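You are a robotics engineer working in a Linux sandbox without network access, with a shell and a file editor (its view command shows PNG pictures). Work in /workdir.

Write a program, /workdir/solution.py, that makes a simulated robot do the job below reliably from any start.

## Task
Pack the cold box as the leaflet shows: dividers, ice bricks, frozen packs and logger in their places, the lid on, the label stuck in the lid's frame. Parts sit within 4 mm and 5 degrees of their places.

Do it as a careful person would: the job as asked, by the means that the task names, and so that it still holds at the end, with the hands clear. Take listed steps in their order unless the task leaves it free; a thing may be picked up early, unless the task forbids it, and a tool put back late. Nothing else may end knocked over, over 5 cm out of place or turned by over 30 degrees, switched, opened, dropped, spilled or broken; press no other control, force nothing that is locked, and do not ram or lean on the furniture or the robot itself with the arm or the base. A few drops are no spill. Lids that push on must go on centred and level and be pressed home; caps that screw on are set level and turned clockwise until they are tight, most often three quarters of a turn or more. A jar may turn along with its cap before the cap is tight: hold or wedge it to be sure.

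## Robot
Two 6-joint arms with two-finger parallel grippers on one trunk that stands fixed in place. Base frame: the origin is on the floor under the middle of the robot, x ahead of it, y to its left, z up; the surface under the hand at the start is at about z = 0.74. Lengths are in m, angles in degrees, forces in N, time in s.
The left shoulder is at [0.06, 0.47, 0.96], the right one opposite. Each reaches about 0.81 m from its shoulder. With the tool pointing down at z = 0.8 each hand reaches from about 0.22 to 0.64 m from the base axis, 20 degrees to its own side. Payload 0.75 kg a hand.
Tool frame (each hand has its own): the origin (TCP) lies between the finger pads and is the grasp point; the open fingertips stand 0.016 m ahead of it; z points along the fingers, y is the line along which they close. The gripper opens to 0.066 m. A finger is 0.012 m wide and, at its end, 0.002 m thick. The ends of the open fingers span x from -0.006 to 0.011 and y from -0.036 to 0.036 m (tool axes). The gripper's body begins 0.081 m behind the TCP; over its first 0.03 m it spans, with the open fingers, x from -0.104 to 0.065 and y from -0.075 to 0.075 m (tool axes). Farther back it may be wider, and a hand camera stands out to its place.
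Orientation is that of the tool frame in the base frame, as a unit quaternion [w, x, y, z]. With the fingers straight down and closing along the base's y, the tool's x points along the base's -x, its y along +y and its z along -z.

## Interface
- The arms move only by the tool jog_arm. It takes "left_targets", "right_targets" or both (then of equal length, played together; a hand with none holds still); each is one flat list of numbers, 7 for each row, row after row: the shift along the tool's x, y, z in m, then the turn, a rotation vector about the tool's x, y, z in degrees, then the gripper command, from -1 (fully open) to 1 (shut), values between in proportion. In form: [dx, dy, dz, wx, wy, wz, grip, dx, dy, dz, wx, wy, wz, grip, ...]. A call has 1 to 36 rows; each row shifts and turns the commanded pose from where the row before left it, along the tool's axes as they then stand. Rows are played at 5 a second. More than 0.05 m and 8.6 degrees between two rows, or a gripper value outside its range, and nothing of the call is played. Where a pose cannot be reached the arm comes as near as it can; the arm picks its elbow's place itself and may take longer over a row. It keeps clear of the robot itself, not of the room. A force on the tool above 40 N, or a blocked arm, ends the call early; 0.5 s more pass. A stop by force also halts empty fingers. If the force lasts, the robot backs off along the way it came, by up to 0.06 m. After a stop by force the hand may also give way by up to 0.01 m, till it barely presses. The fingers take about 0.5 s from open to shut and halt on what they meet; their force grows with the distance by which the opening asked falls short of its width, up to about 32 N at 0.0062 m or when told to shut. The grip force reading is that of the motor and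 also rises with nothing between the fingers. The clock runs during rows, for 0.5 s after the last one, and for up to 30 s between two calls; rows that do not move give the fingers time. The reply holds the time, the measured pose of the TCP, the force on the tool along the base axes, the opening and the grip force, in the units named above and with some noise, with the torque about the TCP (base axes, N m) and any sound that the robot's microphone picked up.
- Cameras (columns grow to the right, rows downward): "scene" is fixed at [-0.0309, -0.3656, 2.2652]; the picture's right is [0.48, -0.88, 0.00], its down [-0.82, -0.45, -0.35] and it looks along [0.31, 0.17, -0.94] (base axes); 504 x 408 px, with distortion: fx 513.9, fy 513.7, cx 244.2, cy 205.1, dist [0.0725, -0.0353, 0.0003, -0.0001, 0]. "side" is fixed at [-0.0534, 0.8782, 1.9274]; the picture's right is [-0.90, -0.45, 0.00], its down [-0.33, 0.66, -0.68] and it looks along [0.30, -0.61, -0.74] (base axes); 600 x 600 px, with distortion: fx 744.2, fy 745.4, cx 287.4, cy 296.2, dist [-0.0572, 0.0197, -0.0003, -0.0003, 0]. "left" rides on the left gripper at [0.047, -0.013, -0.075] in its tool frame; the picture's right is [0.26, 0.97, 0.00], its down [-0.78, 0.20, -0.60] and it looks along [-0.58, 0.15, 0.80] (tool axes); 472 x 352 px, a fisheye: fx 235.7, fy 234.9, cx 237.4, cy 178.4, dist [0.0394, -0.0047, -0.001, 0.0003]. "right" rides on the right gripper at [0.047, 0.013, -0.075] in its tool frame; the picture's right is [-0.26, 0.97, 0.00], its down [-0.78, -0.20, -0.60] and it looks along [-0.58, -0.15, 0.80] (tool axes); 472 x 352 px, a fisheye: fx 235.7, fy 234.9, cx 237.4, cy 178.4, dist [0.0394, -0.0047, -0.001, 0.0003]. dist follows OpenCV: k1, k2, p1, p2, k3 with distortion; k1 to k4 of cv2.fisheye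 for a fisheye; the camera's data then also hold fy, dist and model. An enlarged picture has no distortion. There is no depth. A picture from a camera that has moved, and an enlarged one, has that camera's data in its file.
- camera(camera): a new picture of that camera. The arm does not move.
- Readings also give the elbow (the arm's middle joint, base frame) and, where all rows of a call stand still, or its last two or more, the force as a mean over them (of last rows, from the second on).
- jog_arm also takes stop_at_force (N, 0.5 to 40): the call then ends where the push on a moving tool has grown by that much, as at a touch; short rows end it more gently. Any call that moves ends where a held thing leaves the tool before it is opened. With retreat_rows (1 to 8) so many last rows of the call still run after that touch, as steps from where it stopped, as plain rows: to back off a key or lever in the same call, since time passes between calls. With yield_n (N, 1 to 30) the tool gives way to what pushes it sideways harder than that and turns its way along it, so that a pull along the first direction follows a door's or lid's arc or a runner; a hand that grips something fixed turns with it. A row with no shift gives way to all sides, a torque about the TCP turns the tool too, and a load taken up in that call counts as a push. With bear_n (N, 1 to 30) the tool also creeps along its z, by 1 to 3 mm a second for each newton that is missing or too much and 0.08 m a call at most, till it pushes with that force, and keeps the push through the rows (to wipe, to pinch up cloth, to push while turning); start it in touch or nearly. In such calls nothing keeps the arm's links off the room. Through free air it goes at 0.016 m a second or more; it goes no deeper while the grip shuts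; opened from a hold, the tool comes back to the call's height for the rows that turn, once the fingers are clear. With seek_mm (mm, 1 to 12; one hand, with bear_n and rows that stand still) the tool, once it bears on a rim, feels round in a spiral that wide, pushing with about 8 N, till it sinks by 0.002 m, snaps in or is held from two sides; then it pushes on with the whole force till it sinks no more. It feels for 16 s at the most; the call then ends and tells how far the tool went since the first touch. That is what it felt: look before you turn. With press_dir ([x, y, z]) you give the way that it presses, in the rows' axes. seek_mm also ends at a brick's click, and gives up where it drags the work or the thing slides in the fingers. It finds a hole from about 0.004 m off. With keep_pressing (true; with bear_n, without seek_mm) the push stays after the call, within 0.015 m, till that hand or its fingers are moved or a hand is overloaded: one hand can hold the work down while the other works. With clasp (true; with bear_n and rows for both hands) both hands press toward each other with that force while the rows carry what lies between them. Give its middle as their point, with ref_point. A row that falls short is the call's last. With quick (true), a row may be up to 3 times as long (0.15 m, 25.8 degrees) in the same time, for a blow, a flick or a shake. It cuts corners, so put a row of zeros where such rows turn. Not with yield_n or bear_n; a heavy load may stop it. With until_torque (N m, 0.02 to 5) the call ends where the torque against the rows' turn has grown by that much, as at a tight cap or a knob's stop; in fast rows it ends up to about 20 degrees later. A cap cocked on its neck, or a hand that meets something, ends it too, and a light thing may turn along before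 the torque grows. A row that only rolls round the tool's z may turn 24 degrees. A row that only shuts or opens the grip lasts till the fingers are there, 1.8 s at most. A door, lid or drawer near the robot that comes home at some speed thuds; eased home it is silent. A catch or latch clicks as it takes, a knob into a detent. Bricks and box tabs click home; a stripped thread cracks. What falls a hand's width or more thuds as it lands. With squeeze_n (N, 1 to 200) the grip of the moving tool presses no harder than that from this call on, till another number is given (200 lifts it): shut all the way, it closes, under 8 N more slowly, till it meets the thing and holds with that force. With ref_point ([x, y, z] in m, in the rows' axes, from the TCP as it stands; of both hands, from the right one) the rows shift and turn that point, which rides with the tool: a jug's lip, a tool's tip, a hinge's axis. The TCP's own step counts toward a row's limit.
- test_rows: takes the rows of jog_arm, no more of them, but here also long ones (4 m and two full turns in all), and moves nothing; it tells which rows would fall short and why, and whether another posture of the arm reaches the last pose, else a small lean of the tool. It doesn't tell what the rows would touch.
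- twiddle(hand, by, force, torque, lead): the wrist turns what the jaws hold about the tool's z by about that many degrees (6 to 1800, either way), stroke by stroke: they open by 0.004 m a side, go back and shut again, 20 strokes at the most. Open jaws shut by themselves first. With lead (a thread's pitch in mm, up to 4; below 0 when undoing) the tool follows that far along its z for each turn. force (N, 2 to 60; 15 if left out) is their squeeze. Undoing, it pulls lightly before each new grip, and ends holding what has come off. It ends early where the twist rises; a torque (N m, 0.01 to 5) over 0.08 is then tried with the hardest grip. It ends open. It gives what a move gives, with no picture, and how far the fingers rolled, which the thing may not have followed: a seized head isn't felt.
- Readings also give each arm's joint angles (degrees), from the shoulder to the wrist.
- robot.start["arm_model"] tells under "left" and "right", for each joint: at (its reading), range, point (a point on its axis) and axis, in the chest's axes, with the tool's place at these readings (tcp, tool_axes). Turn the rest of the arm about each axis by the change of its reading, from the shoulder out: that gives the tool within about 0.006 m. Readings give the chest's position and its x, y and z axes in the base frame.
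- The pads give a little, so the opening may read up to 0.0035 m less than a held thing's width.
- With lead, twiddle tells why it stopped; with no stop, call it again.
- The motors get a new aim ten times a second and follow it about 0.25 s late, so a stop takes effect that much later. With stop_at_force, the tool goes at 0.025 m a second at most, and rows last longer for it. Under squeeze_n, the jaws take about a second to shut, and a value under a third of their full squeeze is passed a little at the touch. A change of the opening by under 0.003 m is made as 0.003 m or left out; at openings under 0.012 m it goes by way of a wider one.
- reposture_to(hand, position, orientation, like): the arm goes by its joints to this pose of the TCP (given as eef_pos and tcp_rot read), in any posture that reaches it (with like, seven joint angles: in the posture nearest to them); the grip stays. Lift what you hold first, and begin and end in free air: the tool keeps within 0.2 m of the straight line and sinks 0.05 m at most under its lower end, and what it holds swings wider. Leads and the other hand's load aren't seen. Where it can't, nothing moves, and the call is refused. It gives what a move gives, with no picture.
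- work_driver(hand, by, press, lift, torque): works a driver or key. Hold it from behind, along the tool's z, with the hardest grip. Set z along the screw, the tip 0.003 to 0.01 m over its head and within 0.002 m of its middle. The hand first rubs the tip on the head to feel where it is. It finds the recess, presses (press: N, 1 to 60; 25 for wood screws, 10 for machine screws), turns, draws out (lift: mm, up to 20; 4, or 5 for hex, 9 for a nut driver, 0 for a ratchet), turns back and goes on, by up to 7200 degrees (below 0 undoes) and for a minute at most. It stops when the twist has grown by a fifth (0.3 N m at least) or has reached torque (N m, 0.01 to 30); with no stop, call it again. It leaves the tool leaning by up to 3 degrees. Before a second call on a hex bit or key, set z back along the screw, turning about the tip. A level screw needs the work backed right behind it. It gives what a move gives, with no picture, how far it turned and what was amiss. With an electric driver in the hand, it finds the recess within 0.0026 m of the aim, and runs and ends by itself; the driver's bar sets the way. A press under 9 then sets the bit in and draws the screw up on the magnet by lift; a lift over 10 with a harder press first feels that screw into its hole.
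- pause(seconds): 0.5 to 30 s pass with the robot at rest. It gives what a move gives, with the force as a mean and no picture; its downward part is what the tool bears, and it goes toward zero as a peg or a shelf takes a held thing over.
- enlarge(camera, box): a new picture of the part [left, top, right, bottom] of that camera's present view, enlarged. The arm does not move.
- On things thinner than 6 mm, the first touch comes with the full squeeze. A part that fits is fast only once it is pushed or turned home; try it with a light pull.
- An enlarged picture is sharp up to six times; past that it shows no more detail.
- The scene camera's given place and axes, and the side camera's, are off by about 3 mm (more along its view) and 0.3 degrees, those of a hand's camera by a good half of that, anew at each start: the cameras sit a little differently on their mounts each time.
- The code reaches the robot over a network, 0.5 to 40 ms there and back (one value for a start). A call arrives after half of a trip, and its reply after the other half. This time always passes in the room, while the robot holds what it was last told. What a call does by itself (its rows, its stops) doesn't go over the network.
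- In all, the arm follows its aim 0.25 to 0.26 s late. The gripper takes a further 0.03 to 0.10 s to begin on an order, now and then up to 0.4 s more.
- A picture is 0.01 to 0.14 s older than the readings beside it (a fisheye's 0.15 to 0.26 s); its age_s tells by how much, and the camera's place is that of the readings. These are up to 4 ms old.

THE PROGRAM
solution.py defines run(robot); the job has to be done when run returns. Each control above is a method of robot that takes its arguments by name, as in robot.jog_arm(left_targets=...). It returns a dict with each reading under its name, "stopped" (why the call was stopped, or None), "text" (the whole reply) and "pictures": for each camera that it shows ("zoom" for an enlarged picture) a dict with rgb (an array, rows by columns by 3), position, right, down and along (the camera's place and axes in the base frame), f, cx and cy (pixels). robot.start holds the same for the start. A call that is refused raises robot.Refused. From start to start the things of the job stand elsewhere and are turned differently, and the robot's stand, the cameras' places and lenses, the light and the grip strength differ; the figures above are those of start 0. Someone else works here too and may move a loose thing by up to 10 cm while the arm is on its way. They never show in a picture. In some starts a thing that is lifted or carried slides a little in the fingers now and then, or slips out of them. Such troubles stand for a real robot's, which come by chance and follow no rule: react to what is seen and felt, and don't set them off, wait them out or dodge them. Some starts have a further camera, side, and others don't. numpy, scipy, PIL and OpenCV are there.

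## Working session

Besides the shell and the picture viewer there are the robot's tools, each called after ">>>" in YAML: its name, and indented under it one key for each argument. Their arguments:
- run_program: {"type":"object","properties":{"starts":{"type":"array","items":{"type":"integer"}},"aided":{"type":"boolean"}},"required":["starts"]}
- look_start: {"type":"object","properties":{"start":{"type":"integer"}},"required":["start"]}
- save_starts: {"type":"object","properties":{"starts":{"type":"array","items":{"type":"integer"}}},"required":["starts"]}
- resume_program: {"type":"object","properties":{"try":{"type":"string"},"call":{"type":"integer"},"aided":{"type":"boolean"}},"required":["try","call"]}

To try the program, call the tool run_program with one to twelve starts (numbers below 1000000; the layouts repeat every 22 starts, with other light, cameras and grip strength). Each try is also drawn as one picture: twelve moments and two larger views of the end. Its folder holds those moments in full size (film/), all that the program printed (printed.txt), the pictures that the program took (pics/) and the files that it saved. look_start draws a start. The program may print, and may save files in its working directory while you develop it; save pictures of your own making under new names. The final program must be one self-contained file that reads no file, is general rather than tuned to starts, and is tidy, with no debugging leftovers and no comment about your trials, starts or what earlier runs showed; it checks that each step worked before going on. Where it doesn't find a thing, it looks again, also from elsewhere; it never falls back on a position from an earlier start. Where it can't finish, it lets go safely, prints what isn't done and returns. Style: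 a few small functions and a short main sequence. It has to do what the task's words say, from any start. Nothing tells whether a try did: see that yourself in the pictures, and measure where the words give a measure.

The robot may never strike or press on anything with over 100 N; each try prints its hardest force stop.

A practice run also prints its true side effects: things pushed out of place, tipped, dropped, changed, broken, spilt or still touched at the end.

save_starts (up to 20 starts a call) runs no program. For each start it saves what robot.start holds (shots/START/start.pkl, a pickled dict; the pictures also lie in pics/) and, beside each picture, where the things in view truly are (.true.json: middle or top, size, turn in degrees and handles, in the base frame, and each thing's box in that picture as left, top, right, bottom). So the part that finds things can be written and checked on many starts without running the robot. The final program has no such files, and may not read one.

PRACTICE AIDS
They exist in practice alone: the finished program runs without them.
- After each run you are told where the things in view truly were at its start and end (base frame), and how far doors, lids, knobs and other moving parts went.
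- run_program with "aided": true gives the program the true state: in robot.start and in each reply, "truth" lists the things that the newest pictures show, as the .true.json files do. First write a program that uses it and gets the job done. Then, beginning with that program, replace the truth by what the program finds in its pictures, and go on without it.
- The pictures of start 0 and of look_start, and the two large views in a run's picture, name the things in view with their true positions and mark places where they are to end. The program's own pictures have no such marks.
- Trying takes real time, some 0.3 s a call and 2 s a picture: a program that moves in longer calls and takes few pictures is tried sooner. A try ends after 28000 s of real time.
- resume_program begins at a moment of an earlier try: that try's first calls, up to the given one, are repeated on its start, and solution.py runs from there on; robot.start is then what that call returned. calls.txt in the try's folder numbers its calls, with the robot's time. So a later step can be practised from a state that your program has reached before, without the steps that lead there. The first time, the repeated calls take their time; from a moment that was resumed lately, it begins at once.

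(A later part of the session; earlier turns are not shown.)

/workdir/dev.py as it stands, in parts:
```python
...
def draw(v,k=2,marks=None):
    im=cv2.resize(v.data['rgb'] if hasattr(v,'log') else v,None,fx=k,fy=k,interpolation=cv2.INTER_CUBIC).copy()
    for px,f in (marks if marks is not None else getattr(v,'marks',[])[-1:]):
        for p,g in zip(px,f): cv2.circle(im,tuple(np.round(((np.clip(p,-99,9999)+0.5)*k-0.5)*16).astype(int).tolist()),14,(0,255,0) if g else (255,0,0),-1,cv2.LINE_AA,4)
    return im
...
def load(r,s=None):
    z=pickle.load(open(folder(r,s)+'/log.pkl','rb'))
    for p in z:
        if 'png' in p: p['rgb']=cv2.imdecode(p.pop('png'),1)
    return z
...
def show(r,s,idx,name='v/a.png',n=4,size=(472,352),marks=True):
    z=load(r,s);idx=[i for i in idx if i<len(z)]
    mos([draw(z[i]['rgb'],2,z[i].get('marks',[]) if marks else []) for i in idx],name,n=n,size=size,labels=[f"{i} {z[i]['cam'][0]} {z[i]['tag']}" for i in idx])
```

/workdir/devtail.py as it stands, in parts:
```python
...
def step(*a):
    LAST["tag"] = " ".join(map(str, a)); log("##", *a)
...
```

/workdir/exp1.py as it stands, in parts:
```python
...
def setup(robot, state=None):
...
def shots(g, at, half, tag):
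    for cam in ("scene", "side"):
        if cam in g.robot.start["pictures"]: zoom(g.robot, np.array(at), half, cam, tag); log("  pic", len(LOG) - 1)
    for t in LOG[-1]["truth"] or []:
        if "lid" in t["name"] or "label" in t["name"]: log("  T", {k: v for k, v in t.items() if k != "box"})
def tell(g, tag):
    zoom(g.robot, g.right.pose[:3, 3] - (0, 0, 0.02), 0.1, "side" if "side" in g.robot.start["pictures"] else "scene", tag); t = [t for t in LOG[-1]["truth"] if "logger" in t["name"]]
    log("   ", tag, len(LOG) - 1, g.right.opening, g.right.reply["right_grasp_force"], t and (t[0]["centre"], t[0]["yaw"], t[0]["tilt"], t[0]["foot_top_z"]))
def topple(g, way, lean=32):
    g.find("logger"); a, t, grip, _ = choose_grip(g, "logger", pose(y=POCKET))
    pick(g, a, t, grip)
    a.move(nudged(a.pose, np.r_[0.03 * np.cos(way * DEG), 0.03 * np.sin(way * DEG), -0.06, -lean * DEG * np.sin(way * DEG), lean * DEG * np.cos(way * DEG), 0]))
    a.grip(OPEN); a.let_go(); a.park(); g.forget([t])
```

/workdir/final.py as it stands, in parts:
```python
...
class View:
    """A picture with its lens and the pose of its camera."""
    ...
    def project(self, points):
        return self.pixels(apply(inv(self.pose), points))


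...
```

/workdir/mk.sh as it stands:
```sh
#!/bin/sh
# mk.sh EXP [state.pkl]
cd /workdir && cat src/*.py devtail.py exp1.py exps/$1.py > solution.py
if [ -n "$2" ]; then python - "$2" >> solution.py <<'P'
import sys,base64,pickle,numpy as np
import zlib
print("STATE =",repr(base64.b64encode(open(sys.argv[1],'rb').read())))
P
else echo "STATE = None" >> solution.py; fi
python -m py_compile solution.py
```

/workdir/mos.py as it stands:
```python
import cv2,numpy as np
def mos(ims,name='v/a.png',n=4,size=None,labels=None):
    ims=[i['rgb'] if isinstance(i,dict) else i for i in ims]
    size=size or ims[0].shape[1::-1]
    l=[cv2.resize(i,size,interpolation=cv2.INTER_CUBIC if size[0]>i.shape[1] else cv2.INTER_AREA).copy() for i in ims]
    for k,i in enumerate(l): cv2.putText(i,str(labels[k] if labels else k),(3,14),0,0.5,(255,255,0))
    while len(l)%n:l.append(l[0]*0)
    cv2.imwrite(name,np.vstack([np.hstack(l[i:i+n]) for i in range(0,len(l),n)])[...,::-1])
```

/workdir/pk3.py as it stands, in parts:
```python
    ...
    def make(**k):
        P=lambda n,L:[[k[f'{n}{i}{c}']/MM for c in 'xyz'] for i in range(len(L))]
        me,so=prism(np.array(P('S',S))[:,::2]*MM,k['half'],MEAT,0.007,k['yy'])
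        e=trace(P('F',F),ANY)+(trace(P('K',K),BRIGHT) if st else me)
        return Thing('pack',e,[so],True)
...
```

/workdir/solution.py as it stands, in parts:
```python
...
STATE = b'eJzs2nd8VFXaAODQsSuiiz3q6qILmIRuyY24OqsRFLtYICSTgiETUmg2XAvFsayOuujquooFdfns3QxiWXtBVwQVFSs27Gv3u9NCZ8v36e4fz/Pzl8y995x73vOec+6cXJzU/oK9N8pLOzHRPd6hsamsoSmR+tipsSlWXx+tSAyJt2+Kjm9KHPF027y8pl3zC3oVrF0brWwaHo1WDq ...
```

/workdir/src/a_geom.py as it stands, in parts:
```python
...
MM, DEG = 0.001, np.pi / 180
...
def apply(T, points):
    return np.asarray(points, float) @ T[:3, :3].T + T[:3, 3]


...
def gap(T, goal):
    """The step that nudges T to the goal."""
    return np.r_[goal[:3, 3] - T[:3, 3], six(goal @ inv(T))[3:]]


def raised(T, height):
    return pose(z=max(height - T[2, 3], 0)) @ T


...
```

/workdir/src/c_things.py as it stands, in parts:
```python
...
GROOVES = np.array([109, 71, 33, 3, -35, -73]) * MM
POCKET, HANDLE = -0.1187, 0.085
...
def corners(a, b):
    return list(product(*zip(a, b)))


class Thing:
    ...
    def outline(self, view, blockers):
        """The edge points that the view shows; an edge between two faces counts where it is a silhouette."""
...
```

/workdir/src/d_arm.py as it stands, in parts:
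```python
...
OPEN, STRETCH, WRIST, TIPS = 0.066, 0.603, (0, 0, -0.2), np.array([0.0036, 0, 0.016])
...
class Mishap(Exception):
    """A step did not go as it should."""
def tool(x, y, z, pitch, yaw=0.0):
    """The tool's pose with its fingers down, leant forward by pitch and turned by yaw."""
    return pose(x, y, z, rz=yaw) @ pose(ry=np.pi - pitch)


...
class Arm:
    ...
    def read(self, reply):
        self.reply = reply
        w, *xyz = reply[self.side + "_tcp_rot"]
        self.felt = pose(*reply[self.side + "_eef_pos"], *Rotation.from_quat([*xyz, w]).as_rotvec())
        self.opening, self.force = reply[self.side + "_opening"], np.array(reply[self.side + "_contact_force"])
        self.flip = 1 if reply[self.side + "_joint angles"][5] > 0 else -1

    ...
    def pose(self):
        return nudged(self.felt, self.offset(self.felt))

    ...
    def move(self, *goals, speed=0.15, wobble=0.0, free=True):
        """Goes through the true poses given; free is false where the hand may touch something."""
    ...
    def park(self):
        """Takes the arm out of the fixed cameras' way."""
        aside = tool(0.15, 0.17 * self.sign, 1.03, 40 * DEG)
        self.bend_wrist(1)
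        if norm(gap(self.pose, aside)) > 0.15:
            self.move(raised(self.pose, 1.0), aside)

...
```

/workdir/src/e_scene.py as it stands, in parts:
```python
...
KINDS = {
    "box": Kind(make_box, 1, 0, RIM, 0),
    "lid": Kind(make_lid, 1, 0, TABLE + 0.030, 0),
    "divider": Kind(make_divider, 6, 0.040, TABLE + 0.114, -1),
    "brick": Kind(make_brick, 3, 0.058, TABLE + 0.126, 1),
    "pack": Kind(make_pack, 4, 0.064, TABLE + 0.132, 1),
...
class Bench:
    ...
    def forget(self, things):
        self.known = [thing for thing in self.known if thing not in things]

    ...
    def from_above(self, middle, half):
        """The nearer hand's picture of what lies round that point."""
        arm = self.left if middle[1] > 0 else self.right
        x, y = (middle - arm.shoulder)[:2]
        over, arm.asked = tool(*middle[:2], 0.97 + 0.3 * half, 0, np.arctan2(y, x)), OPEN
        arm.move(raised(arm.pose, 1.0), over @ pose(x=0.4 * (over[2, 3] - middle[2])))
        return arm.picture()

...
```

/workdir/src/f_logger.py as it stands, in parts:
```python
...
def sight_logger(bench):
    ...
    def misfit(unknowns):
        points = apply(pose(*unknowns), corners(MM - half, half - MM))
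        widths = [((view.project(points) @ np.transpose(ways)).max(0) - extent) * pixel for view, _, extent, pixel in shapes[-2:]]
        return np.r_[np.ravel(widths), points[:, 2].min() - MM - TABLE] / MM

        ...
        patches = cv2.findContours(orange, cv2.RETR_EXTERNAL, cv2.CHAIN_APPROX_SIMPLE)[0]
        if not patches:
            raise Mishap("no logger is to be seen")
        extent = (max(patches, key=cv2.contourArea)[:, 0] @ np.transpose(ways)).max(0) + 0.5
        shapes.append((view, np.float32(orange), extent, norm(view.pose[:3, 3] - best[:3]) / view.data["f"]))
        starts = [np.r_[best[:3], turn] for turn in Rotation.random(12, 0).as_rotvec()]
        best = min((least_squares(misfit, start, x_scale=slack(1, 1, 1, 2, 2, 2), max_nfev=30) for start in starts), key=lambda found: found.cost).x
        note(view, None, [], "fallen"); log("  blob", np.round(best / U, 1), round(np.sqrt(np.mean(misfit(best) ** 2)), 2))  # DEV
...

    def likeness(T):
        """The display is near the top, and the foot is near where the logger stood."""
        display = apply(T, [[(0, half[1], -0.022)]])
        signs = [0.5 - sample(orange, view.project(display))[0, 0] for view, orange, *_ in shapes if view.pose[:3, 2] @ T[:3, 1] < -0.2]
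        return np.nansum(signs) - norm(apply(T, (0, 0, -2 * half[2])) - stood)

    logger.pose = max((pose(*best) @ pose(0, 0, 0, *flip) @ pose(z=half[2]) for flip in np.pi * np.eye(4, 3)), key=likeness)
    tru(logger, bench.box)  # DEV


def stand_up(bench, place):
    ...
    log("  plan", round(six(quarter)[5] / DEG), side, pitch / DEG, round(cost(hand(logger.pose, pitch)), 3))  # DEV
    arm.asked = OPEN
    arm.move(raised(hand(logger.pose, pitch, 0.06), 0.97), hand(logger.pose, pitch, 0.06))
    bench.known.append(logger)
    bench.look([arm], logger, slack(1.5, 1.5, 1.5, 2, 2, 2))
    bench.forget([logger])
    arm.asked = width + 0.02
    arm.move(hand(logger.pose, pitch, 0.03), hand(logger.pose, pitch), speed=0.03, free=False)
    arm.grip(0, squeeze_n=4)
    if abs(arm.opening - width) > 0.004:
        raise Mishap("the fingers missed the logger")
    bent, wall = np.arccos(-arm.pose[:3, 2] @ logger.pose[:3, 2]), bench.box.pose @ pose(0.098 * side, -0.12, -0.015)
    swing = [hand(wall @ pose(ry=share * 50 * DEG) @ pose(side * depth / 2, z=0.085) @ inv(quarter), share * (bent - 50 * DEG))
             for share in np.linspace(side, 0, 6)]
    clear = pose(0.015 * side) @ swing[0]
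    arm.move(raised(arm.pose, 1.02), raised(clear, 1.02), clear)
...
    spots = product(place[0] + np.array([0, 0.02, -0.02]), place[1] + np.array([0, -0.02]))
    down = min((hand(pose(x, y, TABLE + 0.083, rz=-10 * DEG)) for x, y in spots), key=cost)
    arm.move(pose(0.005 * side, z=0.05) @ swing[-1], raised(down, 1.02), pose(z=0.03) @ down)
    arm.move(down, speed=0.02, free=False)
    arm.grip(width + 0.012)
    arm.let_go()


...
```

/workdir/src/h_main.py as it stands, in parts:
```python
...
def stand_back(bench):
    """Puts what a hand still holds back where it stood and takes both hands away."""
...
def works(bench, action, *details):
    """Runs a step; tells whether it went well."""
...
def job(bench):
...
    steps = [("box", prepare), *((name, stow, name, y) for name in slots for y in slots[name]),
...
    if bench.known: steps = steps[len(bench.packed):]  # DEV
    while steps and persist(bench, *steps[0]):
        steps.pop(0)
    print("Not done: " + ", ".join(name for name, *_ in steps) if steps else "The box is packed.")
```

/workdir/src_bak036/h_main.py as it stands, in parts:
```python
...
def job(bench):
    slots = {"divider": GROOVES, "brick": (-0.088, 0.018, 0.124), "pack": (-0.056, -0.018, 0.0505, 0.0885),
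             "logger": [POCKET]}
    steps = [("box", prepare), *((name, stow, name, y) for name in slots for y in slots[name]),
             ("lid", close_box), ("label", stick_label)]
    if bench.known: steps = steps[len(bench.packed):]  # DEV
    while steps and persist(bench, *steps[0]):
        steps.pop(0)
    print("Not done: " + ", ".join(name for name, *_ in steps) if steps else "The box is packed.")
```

```bash
cd /workdir && python - <<'E'
def sub(f, a, b):
    t = open(f).read(); assert t.count(a) == 1, (f, a, t.count(a)); open(f, "w").write(t.replace(a, b))
L = "src/f_logger.py"
sub(L, "SQUEEZE = 4\n\n\n", "")
sub(L, "squeeze_n=SQUEEZE", "squeeze_n=4")
sub(L, """    for T in swing:
        arm.move(T, speed=0.02, free=False)
        tell(bench, "swing")  # DEV
""", """    arm.move(*swing, speed=0.02, free=False)
""")
sub(L, """    tell(bench, "over")  # DEV
""", "")
sub(L, """    tell(bench, "down")  # DEV
""", "")
sub(L, """
    def likeness(T):
""", """    if np.sqrt(np.mean(misfit(best) ** 2)) > 3:
        raise Mishap("the logger is not on the table")

    def likeness(T):
""")
H = "src/h_main.py"
sub(H, """    slots = {"divider": GROOVES, "brick": (-0.088, 0.018, 0.124), "pack": (-0.056, -0.018, 0.0505, 0.0885),
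             "logger": [POCKET]}
    steps = [("box", prepare), *((name, stow, name, y) for name in slots for y in slots[name]),
             ("lid", close_box), ("label", stick_label)]
""", """    slots = {"divider": GROOVES, "brick": (-0.088, 0.018, 0.124), "pack": (-0.056, -0.018, 0.0505, 0.0885)}
    steps = [("box", prepare), *((name, stow, name, y) for name in slots for y in slots[name]),
             ("logger", stow_logger), ("lid", close_box), ("label", stick_label)]
""")
E
cat > exps/fall.py <<'E'
def main(robot):
    g = setup(robot, STATE); g.left.park(); home = g.logger.pose[:2, 3]
    step("topple", WAY)
    topple(g, WAY)
    g.tried = [pose(*home)]
    works(g, stow_logger)
    shots(g, (0.45, -0.15, 0.8), 0.25, "end")
WAY = 90
E
./mk.sh fall runs/036_start60/pack0.pkl; grep -n "logger" runs/036_start6[02]/log.txt runs/036_start70/log.txt | head
```

```text
runs/036_start60/log.txt:13:survey logger [ 586.2 -213.9  825.     0.     0.    -5.4] [1.] [66.]
runs/036_start60/log.txt:825:## logger -0.119
runs/036_start60/log.txt:866:  SEAT logger [1. 1.] [-0.8 -1.3  2.3 -0.4  0.1 -0.3]
runs/036_start60/log.txt:867:SAVE logger0 812.4
runs/036_start62/log.txt:13:survey logger [ 613.4 -198.9  825.     0.     0.    25.4] [0.97] [64.]
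runs/036_start62/log.txt:840:## logger -0.119
runs/036_start62/log.txt:881:  SEAT logger [1.   0.91] [ 0.5 -2.9  1.5 -0.7 -0.   0.1]
runs/036_start62/log.txt:882:SAVE logger0 797.2
runs/036_start70/log.txt:13:survey logger [ 633.3 -232.5  825.     0.     0.    -9.2] [0.818] [54.]
runs/036_start70/log.txt:805:## logger -0.119
```

>>> resume_program:
  try: "036_start60"
  call: 358
  aided: true

```text
start 60: the program ran to its end; ended at 806 s after 20 calls; force stops 0; side effects: none; picture: runs/043_start60/film.png
truly, at the start (base frame, m): card divider middle [0.356, -0.229, 0.799], turned -80.0 degrees; card divider middle [0.363, -0.269, 0.799], turned -80.0 degrees; card divider middle [0.37, -0.308, 0.799], turned -80.0 degrees; card divider middle [0.378, -0.348, 0.799], turned -80.0 degrees; card divider middle [0.385, -0.387, 0.799], turned -80.0 degrees; card divider middle [0.392, -0.426, 0.799], turned -80.0 degrees; ice brick middle [0.643, 0.317, 0.805], turned -104.0 degrees; ice brick middle [0.629, 0.261, 0.805], turned -104.0 degrees; ice brick middle [0.615, 0.204, 0.805], turned -104.0 degrees; frozen portion pack middle [0.368, 0.442, 0.808], turned -88.0 degrees; frozen portion pack middle [0.366, 0.378, 0.808], turned -88.0 degrees; frozen portion pack middle [0.364, 0.314, 0.808], turned -88.0 degrees; frozen portion pack middle [0.362, 0.25, 0.808], turned -88.0 degrees; temperature logger middle [0.588, -0.211, 0.782], turned -96.0 degrees; cold box lid middle [0.646, -0.012, 0.765], turned -90.0 degrees; shipping label middle [0.548, -0.395, 0.815], turned -87.0 degrees
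truly, at the end (base frame, m): card divider middle [0.412, 0.095, 0.818], turned -90.0 degrees; card divider middle [0.411, 0.057, 0.818], turned -90.0 degrees; card divider middle [0.41, 0.018, 0.818], turned -90.0 degrees; card divider middle [0.411, -0.012, 0.818], turned -90.0 degrees; card divider middle [0.409, -0.088, 0.818], turned -90.0 degrees; card divider middle [0.412, -0.049, 0.818], turned -90.0 degrees; ice brick middle [0.414, 0.003, 0.824], turned -90.0 degrees; ice brick middle [0.413, 0.11, 0.824], turned -90.0 degrees; ice brick middle [0.411, -0.102, 0.824], turned -90.0 degrees; frozen portion pack middle [0.41, -0.066, 0.827], turned -88.0 degrees; frozen portion pack middle [0.409, 0.078, 0.827], turned -88.0 degrees; frozen portion pack middle [0.41, 0.04, 0.827], turned -88.0 degrees; frozen portion pack middle [0.411, -0.03, 0.827], turned -88.0 degrees; temperature logger middle [0.659, -0.228, 0.763], turned -85.0 degrees; cold box lid middle [0.646, -0.012, 0.765], turned -90.0 degrees; shipping label middle [0.548, -0.395, 0.815], turned -87.0 degrees
Trouble: the logger is not on the table
```

```bash
cd /workdir && cut -c1-200 runs/043_start60/log.txt | tail -30; cat dev.py
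```

```text
  see r 0.98 [ 0.8 -1.9 -1.3  0.   0.  -0.4] box [408.  -17.7  -0. ] li0.89/136 lo0.98/65 la1.00/79
  pic 0
  loc r [-1.5 -2.3 -1.   0.4 -0.1 -0. ] sd [0.4 0.4 0.2 0.1 0.2 0.1] off [-3.5  0.1  3.6  1.4 -2.3  2.4]
  TRUE [0.588, -0.211, 0.782] -96.0 0 [0.74, 0.825] est-true [ 1.9 -1.  -0.8] rot [ 0.   0.  -5.8]
 mv r 783.5 [ 0.586 -0.216  0.85 ] miss [ 0.3 -0.6 -4.8 -0.2  0.6 -0.1] F [-1.4 -1.2  2.9] 0.0398
 mv r 785.0 [ 0.587 -0.216  0.823] miss [ 0.8 -0.6 -2.3 -0.2  0.1 -0. ] F [3.3 0.6 2.8] 0.0398
 grip r 0.0173 27.6
  in hand [-0.196  0.     3.042  0.    -0.277  0.   ]
 mv r 788.5 [ 0.587 -0.217  0.89 ] miss [ 0.7  0.2 -2.1 -0.2  0.2 -0.1] F [-0.6  0.4 -5.8] 0.017
 mv r 791.2 [ 0.579 -0.21   0.869] miss [ -8.3 -23.   39.5   1.9  -4.2  -0.6] F [-1.6 -6.1 19.3] 0.017
 grip r 0.0656 0.0
 grip r 0.0656 0.0
 mv r 795.9 [ 0.555 -0.214  0.926] miss [-24.8  -5.6 -43.7  -2.1   4.8   0.4] F [10.7  8.4 -3.3] 0.0656
 mv r 800.8 [ 0.149 -0.173  1.03 ] miss [-0.9 -2.6  0.4 -0.  -1.6  0.4] F [0.4 7.5 1.2] 0.0656
  pic 1
  blob [ 653.2 -232.1  777.9 -148.5  -11.2  -98.1] 0.51
  pic 2
  blob [ 656.1 -231.2  766.6 -118.7   -4.8 -129.7] 0.45
 mv r 805.7 [ 0.573 -0.262  0.958] miss [ -7.4  -0.6 -12.3  -0.    1.4   0.1] F [11.9  4.8  0.1] 0.0656
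  pic 3
  blob [ 642.4 -237.   767.1 -153.3   -9.4  -87. ] 10.88
EVENT the logger is not on the table
  pic 4
  pic 5
  T {'name': 'cold box lid', 'centre': [0.646, -0.012, 0.765], 'size': [0.318, 0.2, 0.05], 'yaw': -90.0, 'tilt': 0, 'foot_top_z': [0.74, 0.79]}
  T {'name': 'shipping label', 'centre': [0.548, -0.395, 0.815], 'size': [0.076, 0.114, 0.0], 'yaw': -87.0, 'tilt': 0, 'foot_top_z': [0.814, 0.816]}
  pic 6
  pic 7
  T {'name': 'cold box lid', 'centre': [0.646, -0.012, 0.765], 'size': [0.318, 0.2, 0.05], 'yaw': -90.0, 'tilt': 0, 'foot_top_z': [0.74, 0.79]}
  T {'name': 'shipping label', 'centre': [0.548, -0.395, 0.815], 'size': [0.076, 0.114, 0.0], 'yaw': -87.0, 'tilt': 0, 'foot_top_z': [0.814, 0.816]}
import glob,pickle,json,time,sys,os
from mos import mos
for f in sorted(glob.glob('/workdir/src/*.py')): exec(compile(open(f).read(),f,'exec'))
np.set_printoptions(precision=3,suppress=True,linewidth=220)
U=np.array([MM]*3+[DEG]*3)
def draw(v,k=2,marks=None):
    im=cv2.resize(v.data['rgb'] if hasattr(v,'log') else v,None,fx=k,fy=k,interpolation=cv2.INTER_CUBIC).copy()
    for px,f in (marks if marks is not None else getattr(v,'marks',[])[-1:]):
        for p,g in zip(px,f): cv2.circle(im,tuple(np.round(((np.clip(p,-99,9999)+0.5)*k-0.5)*16).astype(int).tolist()),14,(0,255,0) if g else (255,0,0),-1,cv2.LINE_AA,4)
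    return im
def log(*a): print(*a)
def folder(r,s=None): return sorted(glob.glob(f'/workdir/runs/{r:03d}_*' if s is None else f'/workdir/runs/{r:03d}_start{s}'))[0]
def load(r,s=None):
    z=pickle.load(open(folder(r,s)+'/log.pkl','rb'))
    for p in z:
        if 'png' in p: p['rgb']=cv2.imdecode(p.pop('png'),1)
    return z
def startof(r): return int(sorted(glob.glob(f'/workdir/runs/{r:03d}_*'))[0].split('start')[1].split('_')[0])
def true0(s,n): return [t for t in json.load(open(f'/workdir/shots/{s%22}/pics/000_scene.true.json'))['things'] if n in t['name']]
class Fake:
    def __init__(s,n): s.start=pickle.load(open(f'/workdir/shots/{n}/start.pkl','rb'))
def note(*a,**k): pass
def show(r,s,idx,name='v/a.png',n=4,size=(472,352),marks=True):
    z=load(r,s);idx=[i for i in idx if i<len(z)]
    mos([draw(z[i]['rgb'],2,z[i].get('marks',[]) if marks else []) for i in idx],name,n=n,size=size,labels=[f"{i} {z[i]['cam'][0]} {z[i]['tag']}" for i in idx])
```

```bash
cd /workdir && python -c "
from dev import *
show(43,60,[1,2,3,6,7],n=3)"
```

```text
(no output)
```

View /workdir/v/a.png

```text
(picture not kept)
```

```bash
cd /workdir && cat > t15.py <<'E'
from dev import *
z=load(43,60)
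ims=[]
for i in (2,3):
    v=View(z[i]); v.pose=z[i]['pose']
    w=np.nan_to_num(v.log @ (1,0,-1))
    o=np.uint8(w>0.8)
    cs=cv2.findContours(o, cv2.RETR_EXTERNAL, cv2.CHAIN_APPROX_SIMPLE)[0]
    print(i,sorted([(cv2.contourArea(c),cv2.boundingRect(c)) for c in cs])[-3:], np.median(w), w.max())
    ims.append(np.dstack([np.uint8(np.clip(w*120,0,255)),o*128,o*0]))
mos(ims,'v/a.png',n=2,size=(700,520))
E
python t15.py
```

```text
2 [(14.5, (461, 181, 6, 6)), (7231.5, (174, 133, 163, 156))] 0.09862351417541504 1.6690378189086914
3 [(1.5, (102, 281, 2, 3)), (912.0, (242, 82, 17, 70))] 0.20729517936706543 1.6884946823120117
```

View /workdir/v/a.png

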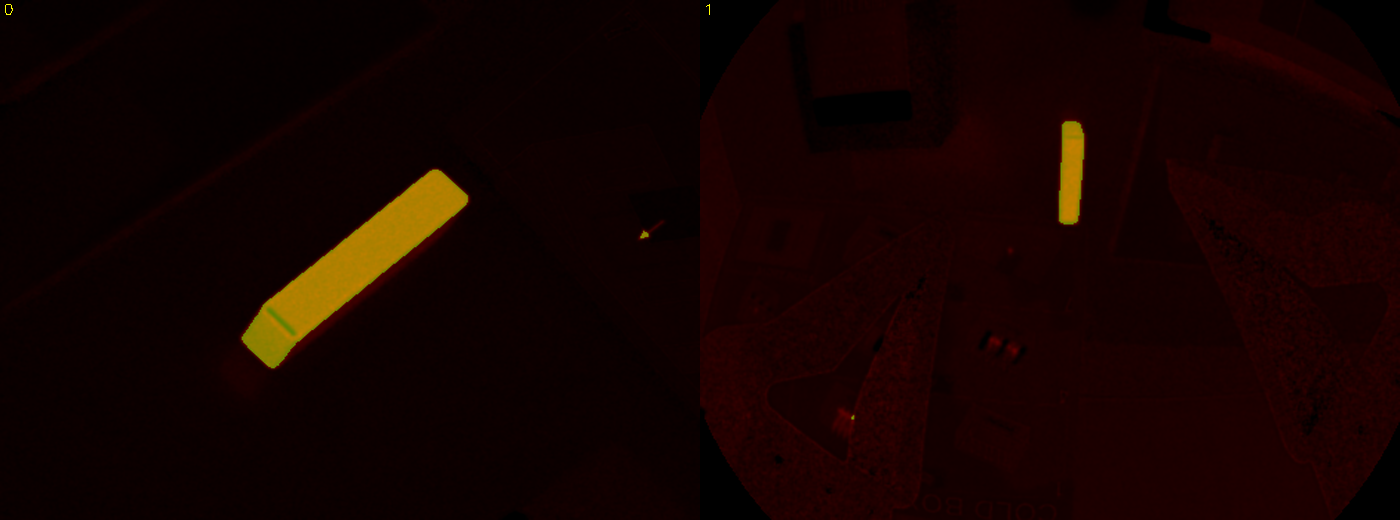

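```bash
cd /workdir && cat > t15.py <<'E'
from dev import *
z=load(43,60)
ims=[]
for i in (2,3):
    v=View(z[i]); v.pose=z[i]['pose']
    t=[t for t in z[i]['truth'] if 'logger' in t['name']][0]; print(t, z[i].get('age_s'))
    P=apply(pose(*t['centre'],rz=(t['yaw']+90)*DEG),corners((-.0425,-.009,-.023),(.0425,.009,.023)))
    marks=[(v.project(P),[1]*8)]
    for n,T in z[0]['things']:
        if n in ('lid','label','box'):
            th=KINDS[n].make(); th.pose=T; marks.append((v.project(apply(T,th.outline(v,[th])[:,:3])),[0]*999))
    ims.append(draw(v,2,marks))
    print(gap(View(z[i]).pose,z[i]['pose'])/U)
mos(ims,'v/a.png',n=2,size=(700,520))
E
python t15.py; tail -8 runs/043_start60/calls.txt | cut -c1-200
```

```text
{'name': 'temperature logger', 'centre': [0.659, -0.228, 0.763], 'size': [0.018, 0.046, 0.085], 'yaw': -85.0, 'tilt': 90, 'foot_top_z': [0.74, 0.786]} 0.047
[ 0.  0.  0. -0. -0.  0.]
{'name': 'temperature logger', 'centre': [0.659, -0.228, 0.763], 'size': [0.018, 0.046, 0.085], 'yaw': -85.0, 'tilt': 90, 'foot_top_z': [0.74, 0.786]} 0.22
[-4.264 -5.835 -3.069  1.387 -2.609  1.826]
371 800.8 s enlarge
372 800.9 s enlarge
373 805.7 s jog_arm
374 805.7 s camera
375 806.0 s enlarge
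376 806.0 s enlarge
377 806.0 s enlarge
378 806.0 s enlarge
```

View /workdir/v/a.png

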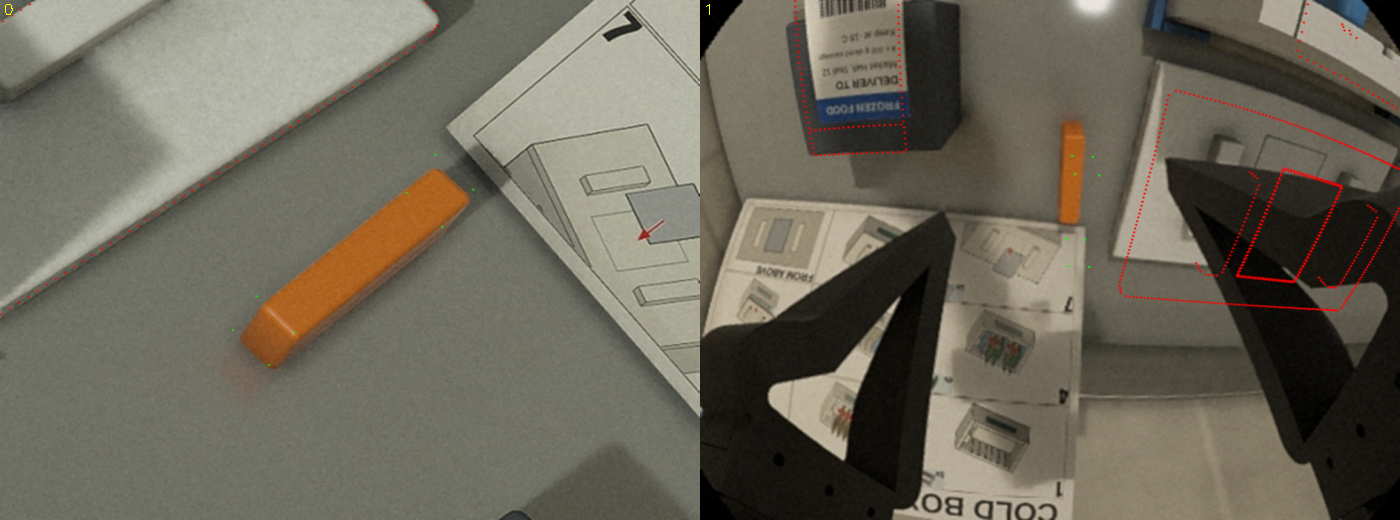

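```bash
cd /workdir && cat > solution.py <<'E'
def run(robot):
    def p(r): print(r["t"], r["right_eef_pos"], r["right_tcp_rot"], r["right_contact_force"], r["right_joint angles"], r["right_elbow"])
    p(robot.start); print(robot.start["text"][-600:])
    robot.camera(camera="right")
    p(robot.pause(seconds=0.5))
    robot.camera(camera="right")
    p(robot.pause(seconds=1))
    robot.camera(camera="right")
    robot.camera(camera="side")
E
```

```text
(no output)
```

>>> resume_program:
  try: "043_start60"
  call: 373
  aided: true

```text
start 60: the program ran to its end; ended at 808 s after 6 calls; force stops 0; side effects: none; picture: runs/044_start60/film.png
truly, at the start (base frame, m): card divider middle [0.356, -0.229, 0.799], turned -80.0 degrees; card divider middle [0.363, -0.269, 0.799], turned -80.0 degrees; card divider middle [0.37, -0.308, 0.799], turned -80.0 degrees; card divider middle [0.378, -0.348, 0.799], turned -80.0 degrees; card divider middle [0.385, -0.387, 0.799], turned -80.0 degrees; card divider middle [0.392, -0.426, 0.799], turned -80.0 degrees; ice brick middle [0.643, 0.317, 0.805], turned -104.0 degrees; ice brick middle [0.629, 0.261, 0.805], turned -104.0 degrees; ice brick middle [0.615, 0.204, 0.805], turned -104.0 degrees; frozen portion pack middle [0.368, 0.442, 0.808], turned -88.0 degrees; frozen portion pack middle [0.366, 0.378, 0.808], turned -88.0 degrees; frozen portion pack middle [0.364, 0.314, 0.808], turned -88.0 degrees; frozen portion pack middle [0.362, 0.25, 0.808], turned -88.0 degrees; temperature logger middle [0.588, -0.211, 0.782], turned -96.0 degrees; cold box lid middle [0.646, -0.012, 0.765], turned -90.0 degrees; shipping label middle [0.548, -0.395, 0.815], turned -87.0 degrees
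truly, at the end (base frame, m): card divider middle [0.412, 0.095, 0.818], turned -90.0 degrees; card divider middle [0.411, 0.057, 0.818], turned -90.0 degrees; card divider middle [0.41, 0.018, 0.818], turned -90.0 degrees; card divider middle [0.411, -0.012, 0.818], turned -90.0 degrees; card divider middle [0.409, -0.088, 0.818], turned -90.0 degrees; card divider middle [0.412, -0.049, 0.818], turned -90.0 degrees; ice brick middle [0.414, 0.003, 0.824], turned -90.0 degrees; ice brick middle [0.413, 0.11, 0.824], turned -90.0 degrees; ice brick middle [0.411, -0.102, 0.824], turned -90.0 degrees; frozen portion pack middle [0.41, -0.066, 0.827], turned -88.0 degrees; frozen portion pack middle [0.409, 0.078, 0.827], turned -88.0 degrees; frozen portion pack middle [0.41, 0.04, 0.827], turned -88.0 degrees; frozen portion pack middle [0.411, -0.03, 0.827], turned -88.0 degrees; temperature logger middle [0.659, -0.228, 0.763], turned -85.0 degrees; cold box lid middle [0.646, -0.012, 0.765], turned -90.0 degrees; shipping label middle [0.548, -0.395, 0.815], turned -87.0 degrees
805.7 [0.5761, -0.2611, 0.9576] [-0.036, -0.173, 0.984, -0.005] [11.7, 5.0, 0.0] [21.9, 55.9, 0.0, 18.9, 0.3, 109.4, 1.9] [0.3221, -0.365, 1.0791]
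9
left_grasp_force: 0.1
left_joint angles: [97.0, -9.9, 0.0, 117.1, -39.7, 82.8, 110.6]
left_elbow: [0.059, 0.4629, 1.266]
right_eef_pos: [0.5761, -0.2611, 0.9576]
right_tcp_rot: [-0.036, -0.173, 0.984, -0.005]
right_contact_force: [11.7, 5.0, 0.0]
right_wrist_torque: [-0.14, 0.09, -0.1]
right_opening: 0.0656
right_grasp_force: 0.2
right_joint angles: [21.9, 55.9, 0.0, 18.9, 0.3, 109.4, 1.9]
right_elbow: [0.3221, -0.365, 1.0791]
right joints allow a turn about the tool's z of: [170.0, -170.0]
chest position: [-0.0002, 0.0, 0.9598]
chest axes: [[1.0, 0.0, 0.0], [0.0, 1.0, 0.0], [0.0, 0.0, 1.0]]
806.8 [0.5774, -0.2607, 0.9593] [-0.031, -0.174, 0.984, -0.004] [12.8, 5.8, 1.0] [21.9, 55.9, 0.0, 18.7, 0.3, 109.1, 1.9] [0.3211, -0.365, 1.0791]
808.2 [0.5771, -0.261, 0.9576] [-0.035, -0.174, 0.984, -0.004] [14.1, 6.1, 0.8] [21.9, 55.9, 0.0, 19.1, 0.3, 109.0, 1.9] [0.3211, -0.365, 1.0791]
```

```bash
cd /workdir && ls runs/044_start60/pics | grep png; python -c "
from dev import *
fs=sorted(glob.glob('runs/044_start60/pics/*.png'))[-4:]
mos([cv2.imread(f)[:,:,::-1].copy() for f in fs],'v/a.png',n=2,size=(640,520),labels=[f[-14:] for f in fs])"
```

```text
424_right.png
427_right.png
429_right.png
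430_side.png
```

View /workdir/v/a.png

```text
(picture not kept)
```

```bash
cd /workdir && cat runs/036_*/log.txt runs/03[0-5]_*/log.txt | awk '/^##/{st=$2} /^  plan/{s=$0; sub(/.*\[ */,"",s); split(s,a," "); c[st" "a[1]]++} END{for(k in c) print k, c[k]}' | sort -k1,1 -k2,2n | tr '\n' ';'; echo; grep -h -B3 -A6 -E "^  plan .*\[ *(-[0-9]+|0|5)\. " runs/036_*/log.txt | grep -E "plan|loc r|loc l" | cut -c1-150 | head -40
```

```text
brick 25. 22;brick 30. 1;brick 35. 1;brick 45. 7;brick 50. 5;divider -5. 1;divider 15. 2;divider 20. 12;divider 25. 25;divider 30. 7;divider 35. 3;divider 40. 1;divider 45. 9;divider 55. 6;divider 60. 6;lid 8. 1;lid 15. 1;lid 30. 18;lid 35. 27;lid 40. 1;logger 10. 3;logger 15. 3;logger 25. 6;pack 0. 4;pack 5. 2;pack 15. 2;pack 20. 5;pack 25. 28;pack 30. 2;pack 35. 10;pack 40. 1;
  plan 0.123 right 5 [-5.     0.    -0.142  0.011  0.254 -0.003]
  loc r [-0.7  0.2  0.4 -0.1 -0.1 -0.5] sd [0.8 0.4 0.4 0.1 0.1 0.1] off [-3.2 -4.6 -0.1 -3.6  1.9  3.9]
  plan 0.033 left 0 [ 5.    -0.012 -0.124  0.015  0.142  0.001]
  loc l [-0.5  0.1  0.1  0.6 -0.  -0.1] sd [0.6 0.5 0.5 0.1 0.1 0.1] off [-6.1  4.   2.6  3.  -0.5 -5.7]
  plan -0.119 left 0 [ 5.     0.003 -0.13   0.009  0.001  0.012]
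  loc l [-0.7  0.5 -0.4  0.4  0.2  0. ] sd [0.5 0.5 0.5 0.2 0.2 0.1] off [-3.5  2.7  2.9  1.   1.6 -0.4]
```

```bash
cd /workdir && python - <<'E'
def sub(f, a, b):
    t = open(f).read(); assert t.count(a) == 1, (f, a, t.count(a)); open(f, "w").write(t.replace(a, b))
sub("src/e_scene.py", """        over, arm.asked = tool(*middle[:2], 0.97 + 0.3 * half, 0, np.arctan2(y, x)), OPEN
        arm.move(raised(arm.pose, 1.0), over @ pose(x=0.4 * (over[2, 3] - middle[2])))
""", """        up, arm.asked = 0.97 + 0.3 * half - middle[2], OPEN
        arm.move(raised(arm.pose, 1.0), pose(*middle, rz=np.arctan2(y, x)) @ tool(-0.4 * up, 0, up, 12 * DEG))
""")
E
./mk.sh fall runs/036_start60/pack0.pkl
```

```text
(no output)
```

>>> resume_program:
  try: "036_start60"
  call: 358
  aided: true

```text
start 60: the program ran to its end; ended at 859 s after 40 calls; force stops 0; side effects: none; picture: runs/045_start60/film.png
truly, at the start (base frame, m): card divider middle [0.356, -0.229, 0.799], turned -80.0 degrees; card divider middle [0.363, -0.269, 0.799], turned -80.0 degrees; card divider middle [0.37, -0.308, 0.799], turned -80.0 degrees; card divider middle [0.378, -0.348, 0.799], turned -80.0 degrees; card divider middle [0.385, -0.387, 0.799], turned -80.0 degrees; card divider middle [0.392, -0.426, 0.799], turned -80.0 degrees; ice brick middle [0.643, 0.317, 0.805], turned -104.0 degrees; ice brick middle [0.629, 0.261, 0.805], turned -104.0 degrees; ice brick middle [0.615, 0.204, 0.805], turned -104.0 degrees; frozen portion pack middle [0.368, 0.442, 0.808], turned -88.0 degrees; frozen portion pack middle [0.366, 0.378, 0.808], turned -88.0 degrees; frozen portion pack middle [0.364, 0.314, 0.808], turned -88.0 degrees; frozen portion pack middle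 [0.362, 0.25, 0.808], turned -88.0 degrees; temperature logger middle [0.588, -0.211, 0.782], turned -96.0 degrees; cold box lid middle [0.646, -0.012, 0.765], turned -90.0 degrees; shipping label middle [0.548, -0.395, 0.815], turned -87.0 degrees
truly, at the end (base frame, m): card divider middle [0.412, 0.095, 0.818], turned -90.0 degrees; card divider middle [0.411, 0.057, 0.818], turned -90.0 degrees; card divider middle [0.41, 0.018, 0.818], turned -90.0 degrees; card divider middle [0.41, -0.012, 0.818], turned -90.0 degrees; card divider middle [0.409, -0.088, 0.818], turned -90.0 degrees; card divider middle [0.412, -0.049, 0.818], turned -90.0 degrees; ice brick middle [0.414, 0.003, 0.824], turned -90.0 degrees; ice brick middle [0.414, 0.11, 0.824], turned -90.0 degrees; ice brick middle [0.41, -0.103, 0.824], turned -90.0 degrees; frozen portion pack middle [0.409, -0.066, 0.827], turned -88.0 degrees; frozen portion pack middle [0.409, 0.078, 0.827], turned -82.0 degrees; frozen portion pack middle [0.41, 0.04, 0.827], turned -88.0 degrees; frozen portion pack middle [0.411, -0.03, 0.827], turned -87.0 degrees; temperature logger middle [0.562, -0.253, 0.749], turned 97.0 degrees; cold box lid middle [0.646, -0.012, 0.765], turned -90.0 degrees; shipping label middle [0.548, -0.395, 0.815], turned -87.0 degrees
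Trouble: no logger is to be seen
```

```bash
cd /workdir && cut -c1-170 runs/045_start60/log.txt | grep -v "  pic" | tail -n +15 | head -70
```

```text
 grip r 0.0656 0.0
 mv r 795.1 [ 0.553 -0.213  0.933] miss [-29.4  -6.3 -37.1  -4.1   6.8   1.1] F [-4.9 -4.1  0. ] 0.0656
 mv r 799.9 [ 0.152 -0.168  1.022] miss [ 2.   1.7 -8.3 -0.2 -0.9 -0.5] F [1.7 6.9 0.1] 0.0656
  blob [ 681.2 -238.7  753.9  -72.1   77.9  -69.4] 0.59
  blob [ 681.6 -238.8  752.6  -70.9   76.6  -70.7] 0.56
 mv r 805.1 [ 0.6   -0.267  0.961] miss [-0.1  2.4 -9.2  0.2  1.  -0. ] F [-17.9  -6.5  -4.6] 0.0656
  blob [ 681.6 -238.5  752.7  145.1  133.5 -146.7] 0.62
  TRUE [0.684, -0.236, 0.749] -98.0 90 [0.74, 0.758] est-true [0.8 1.4 3.7] rot [-70.9  76.6 -70. ]
EVENT stand up
  plan 90 1.0 25.0 0.49
 mv r 809.1 [ 0.683 -0.24   0.825] miss [-1.2 -0.9  9.8  0.5 -0.3  0.2] F [-0.3 -0.5  3.4] 0.0656
  see r 0.98 [-0.3  0.1  2.   4.3  0.8  0.6] box [408.  -17.7  -0. ] li0.92/36 lo0.98/51
  loc r [-2.5  1.1 -1.7 -0.1  0.5  0.1] sd [0.7 0.4 0.8 0.3 0.3 0.2] off [-6.   2.4  4.8  0.3 -1.7  2.5]
  TRUE [0.684, -0.236, 0.749] -98.0 90 [0.74, 0.758] est-true [2.6 2.1 0.3] rot [-67.   74.2 -72.4]
 mv r 813.9 [ 0.676 -0.249  0.76 ] miss [-35.1  -8.7   0.4   0.3  -0.    0.3] F [5.3 3.7 6.7] 0.0656
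 grip r 0.0459 2.8
 mv r 823.6 [ 0.574 -0.138  0.928] miss [ 0.7  0.1 -7.8 -0.3  0.5 -0.1] F [0.2 0.5 5.1] 0.0459
 mv r 830.1 [ 0.509 -0.141  0.965] miss [-9.1 -3.4 -5.6 -0.3 -0.1  0.1] F [14.4 10.4  0.9] 0.0459
 mv r 837.2 [ 0.564 -0.228  0.842] miss [-3.   2.2 -7.3 -0.3  0.8  0.2] F [-12.5  -5.4   0.5] 0.0459
 mv r 839.6 [ 0.567 -0.229  0.817] miss [-0.2  1.7 -1.8 -0.1  0.2  0.2] F [-0.3  0.5  1.4] 0.0459
EVENT heard: thud
 grip r 0.0578 0.0
 grip r 0.0649 0.1
 mv r 844.5 [ 0.558 -0.233  0.971] miss [-8.1 -4.1  1.4  0.2 -0.4  0.2] F [17.   8.   1.6] 0.0649
## logger -0.119
 mv r 850.4 [ 0.148 -0.172  1.027] miss [-2.3 -2.1 -2.7 -0.1 -1.6  0.1] F [ 2.  -6.9 -2.4] 0.0649
survey logger [ 490.6 -171.1  825.     0.     0.    12.7] [0.656] [21.]
EVENT not seen logger
survey logger [ 575.8 -240.4  825.     0.     0.   -60.6] [0.102] [5.]
EVENT not seen logger
 mv r 856.0 [ 0.421 -0.399  1.068] miss [-3.1 -0.3 -1.2  0.7  0.1 -0.4] F [-7.8  0.1 -5.2] 0.0649
 mv r 858.6 [ 0.46  -0.325  0.996] miss [ 0.7  0.9 -1.2 -0.1  0.1  0. ] F [-6.1 -2.5 -1.6] 0.0649
survey logger [ 531.8 -299.3  825.     0.     0.    52.4] [0.121] [8.]
EVENT not seen logger
EVENT no logger is to be seen
  T {'name': 'cold box lid', 'centre': [0.646, -0.012, 0.765], 'size': [0.318, 0.2, 0.05], 'yaw': -90.0, 'tilt': 0, 'foot_top_z': [0.74, 0.79]}
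  T {'name': 'shipping label', 'centre': [0.548, -0.395, 0.815], 'size': [0.076, 0.114, 0.0], 'yaw': -87.0, 'tilt': 0, 'foot_top_z': [0.814, 0.816]}
  T {'name': 'cold box lid', 'centre': [0.646, -0.012, 0.765], 'size': [0.318, 0.2, 0.05], 'yaw': -90.0, 'tilt': 0, 'foot_top_z': [0.74, 0.79]}
  T {'name': 'shipping label', 'centre': [0.548, -0.395, 0.815], 'size': [0.076, 0.114, 0.0], 'yaw': -87.0, 'tilt': 0, 'foot_top_z': [0.814, 0.816]}
```

```bash
cd /workdir && cat > exps/fall.py <<'E'
def main(robot):
    g = setup(robot, STATE); g.left.park(); home = g.logger.pose[:2, 3]
    step("topple", WAY)
    topple(g, WAY)
    g.tried = [pose(*home)]
    for _ in range(3):
        if works(g, stow_logger): break
        stand_back(g); g.forget([g.logger])
WAY = 90
E
./mk.sh fall runs/036_start60/pack0.pkl
```

```text
(no output)
```

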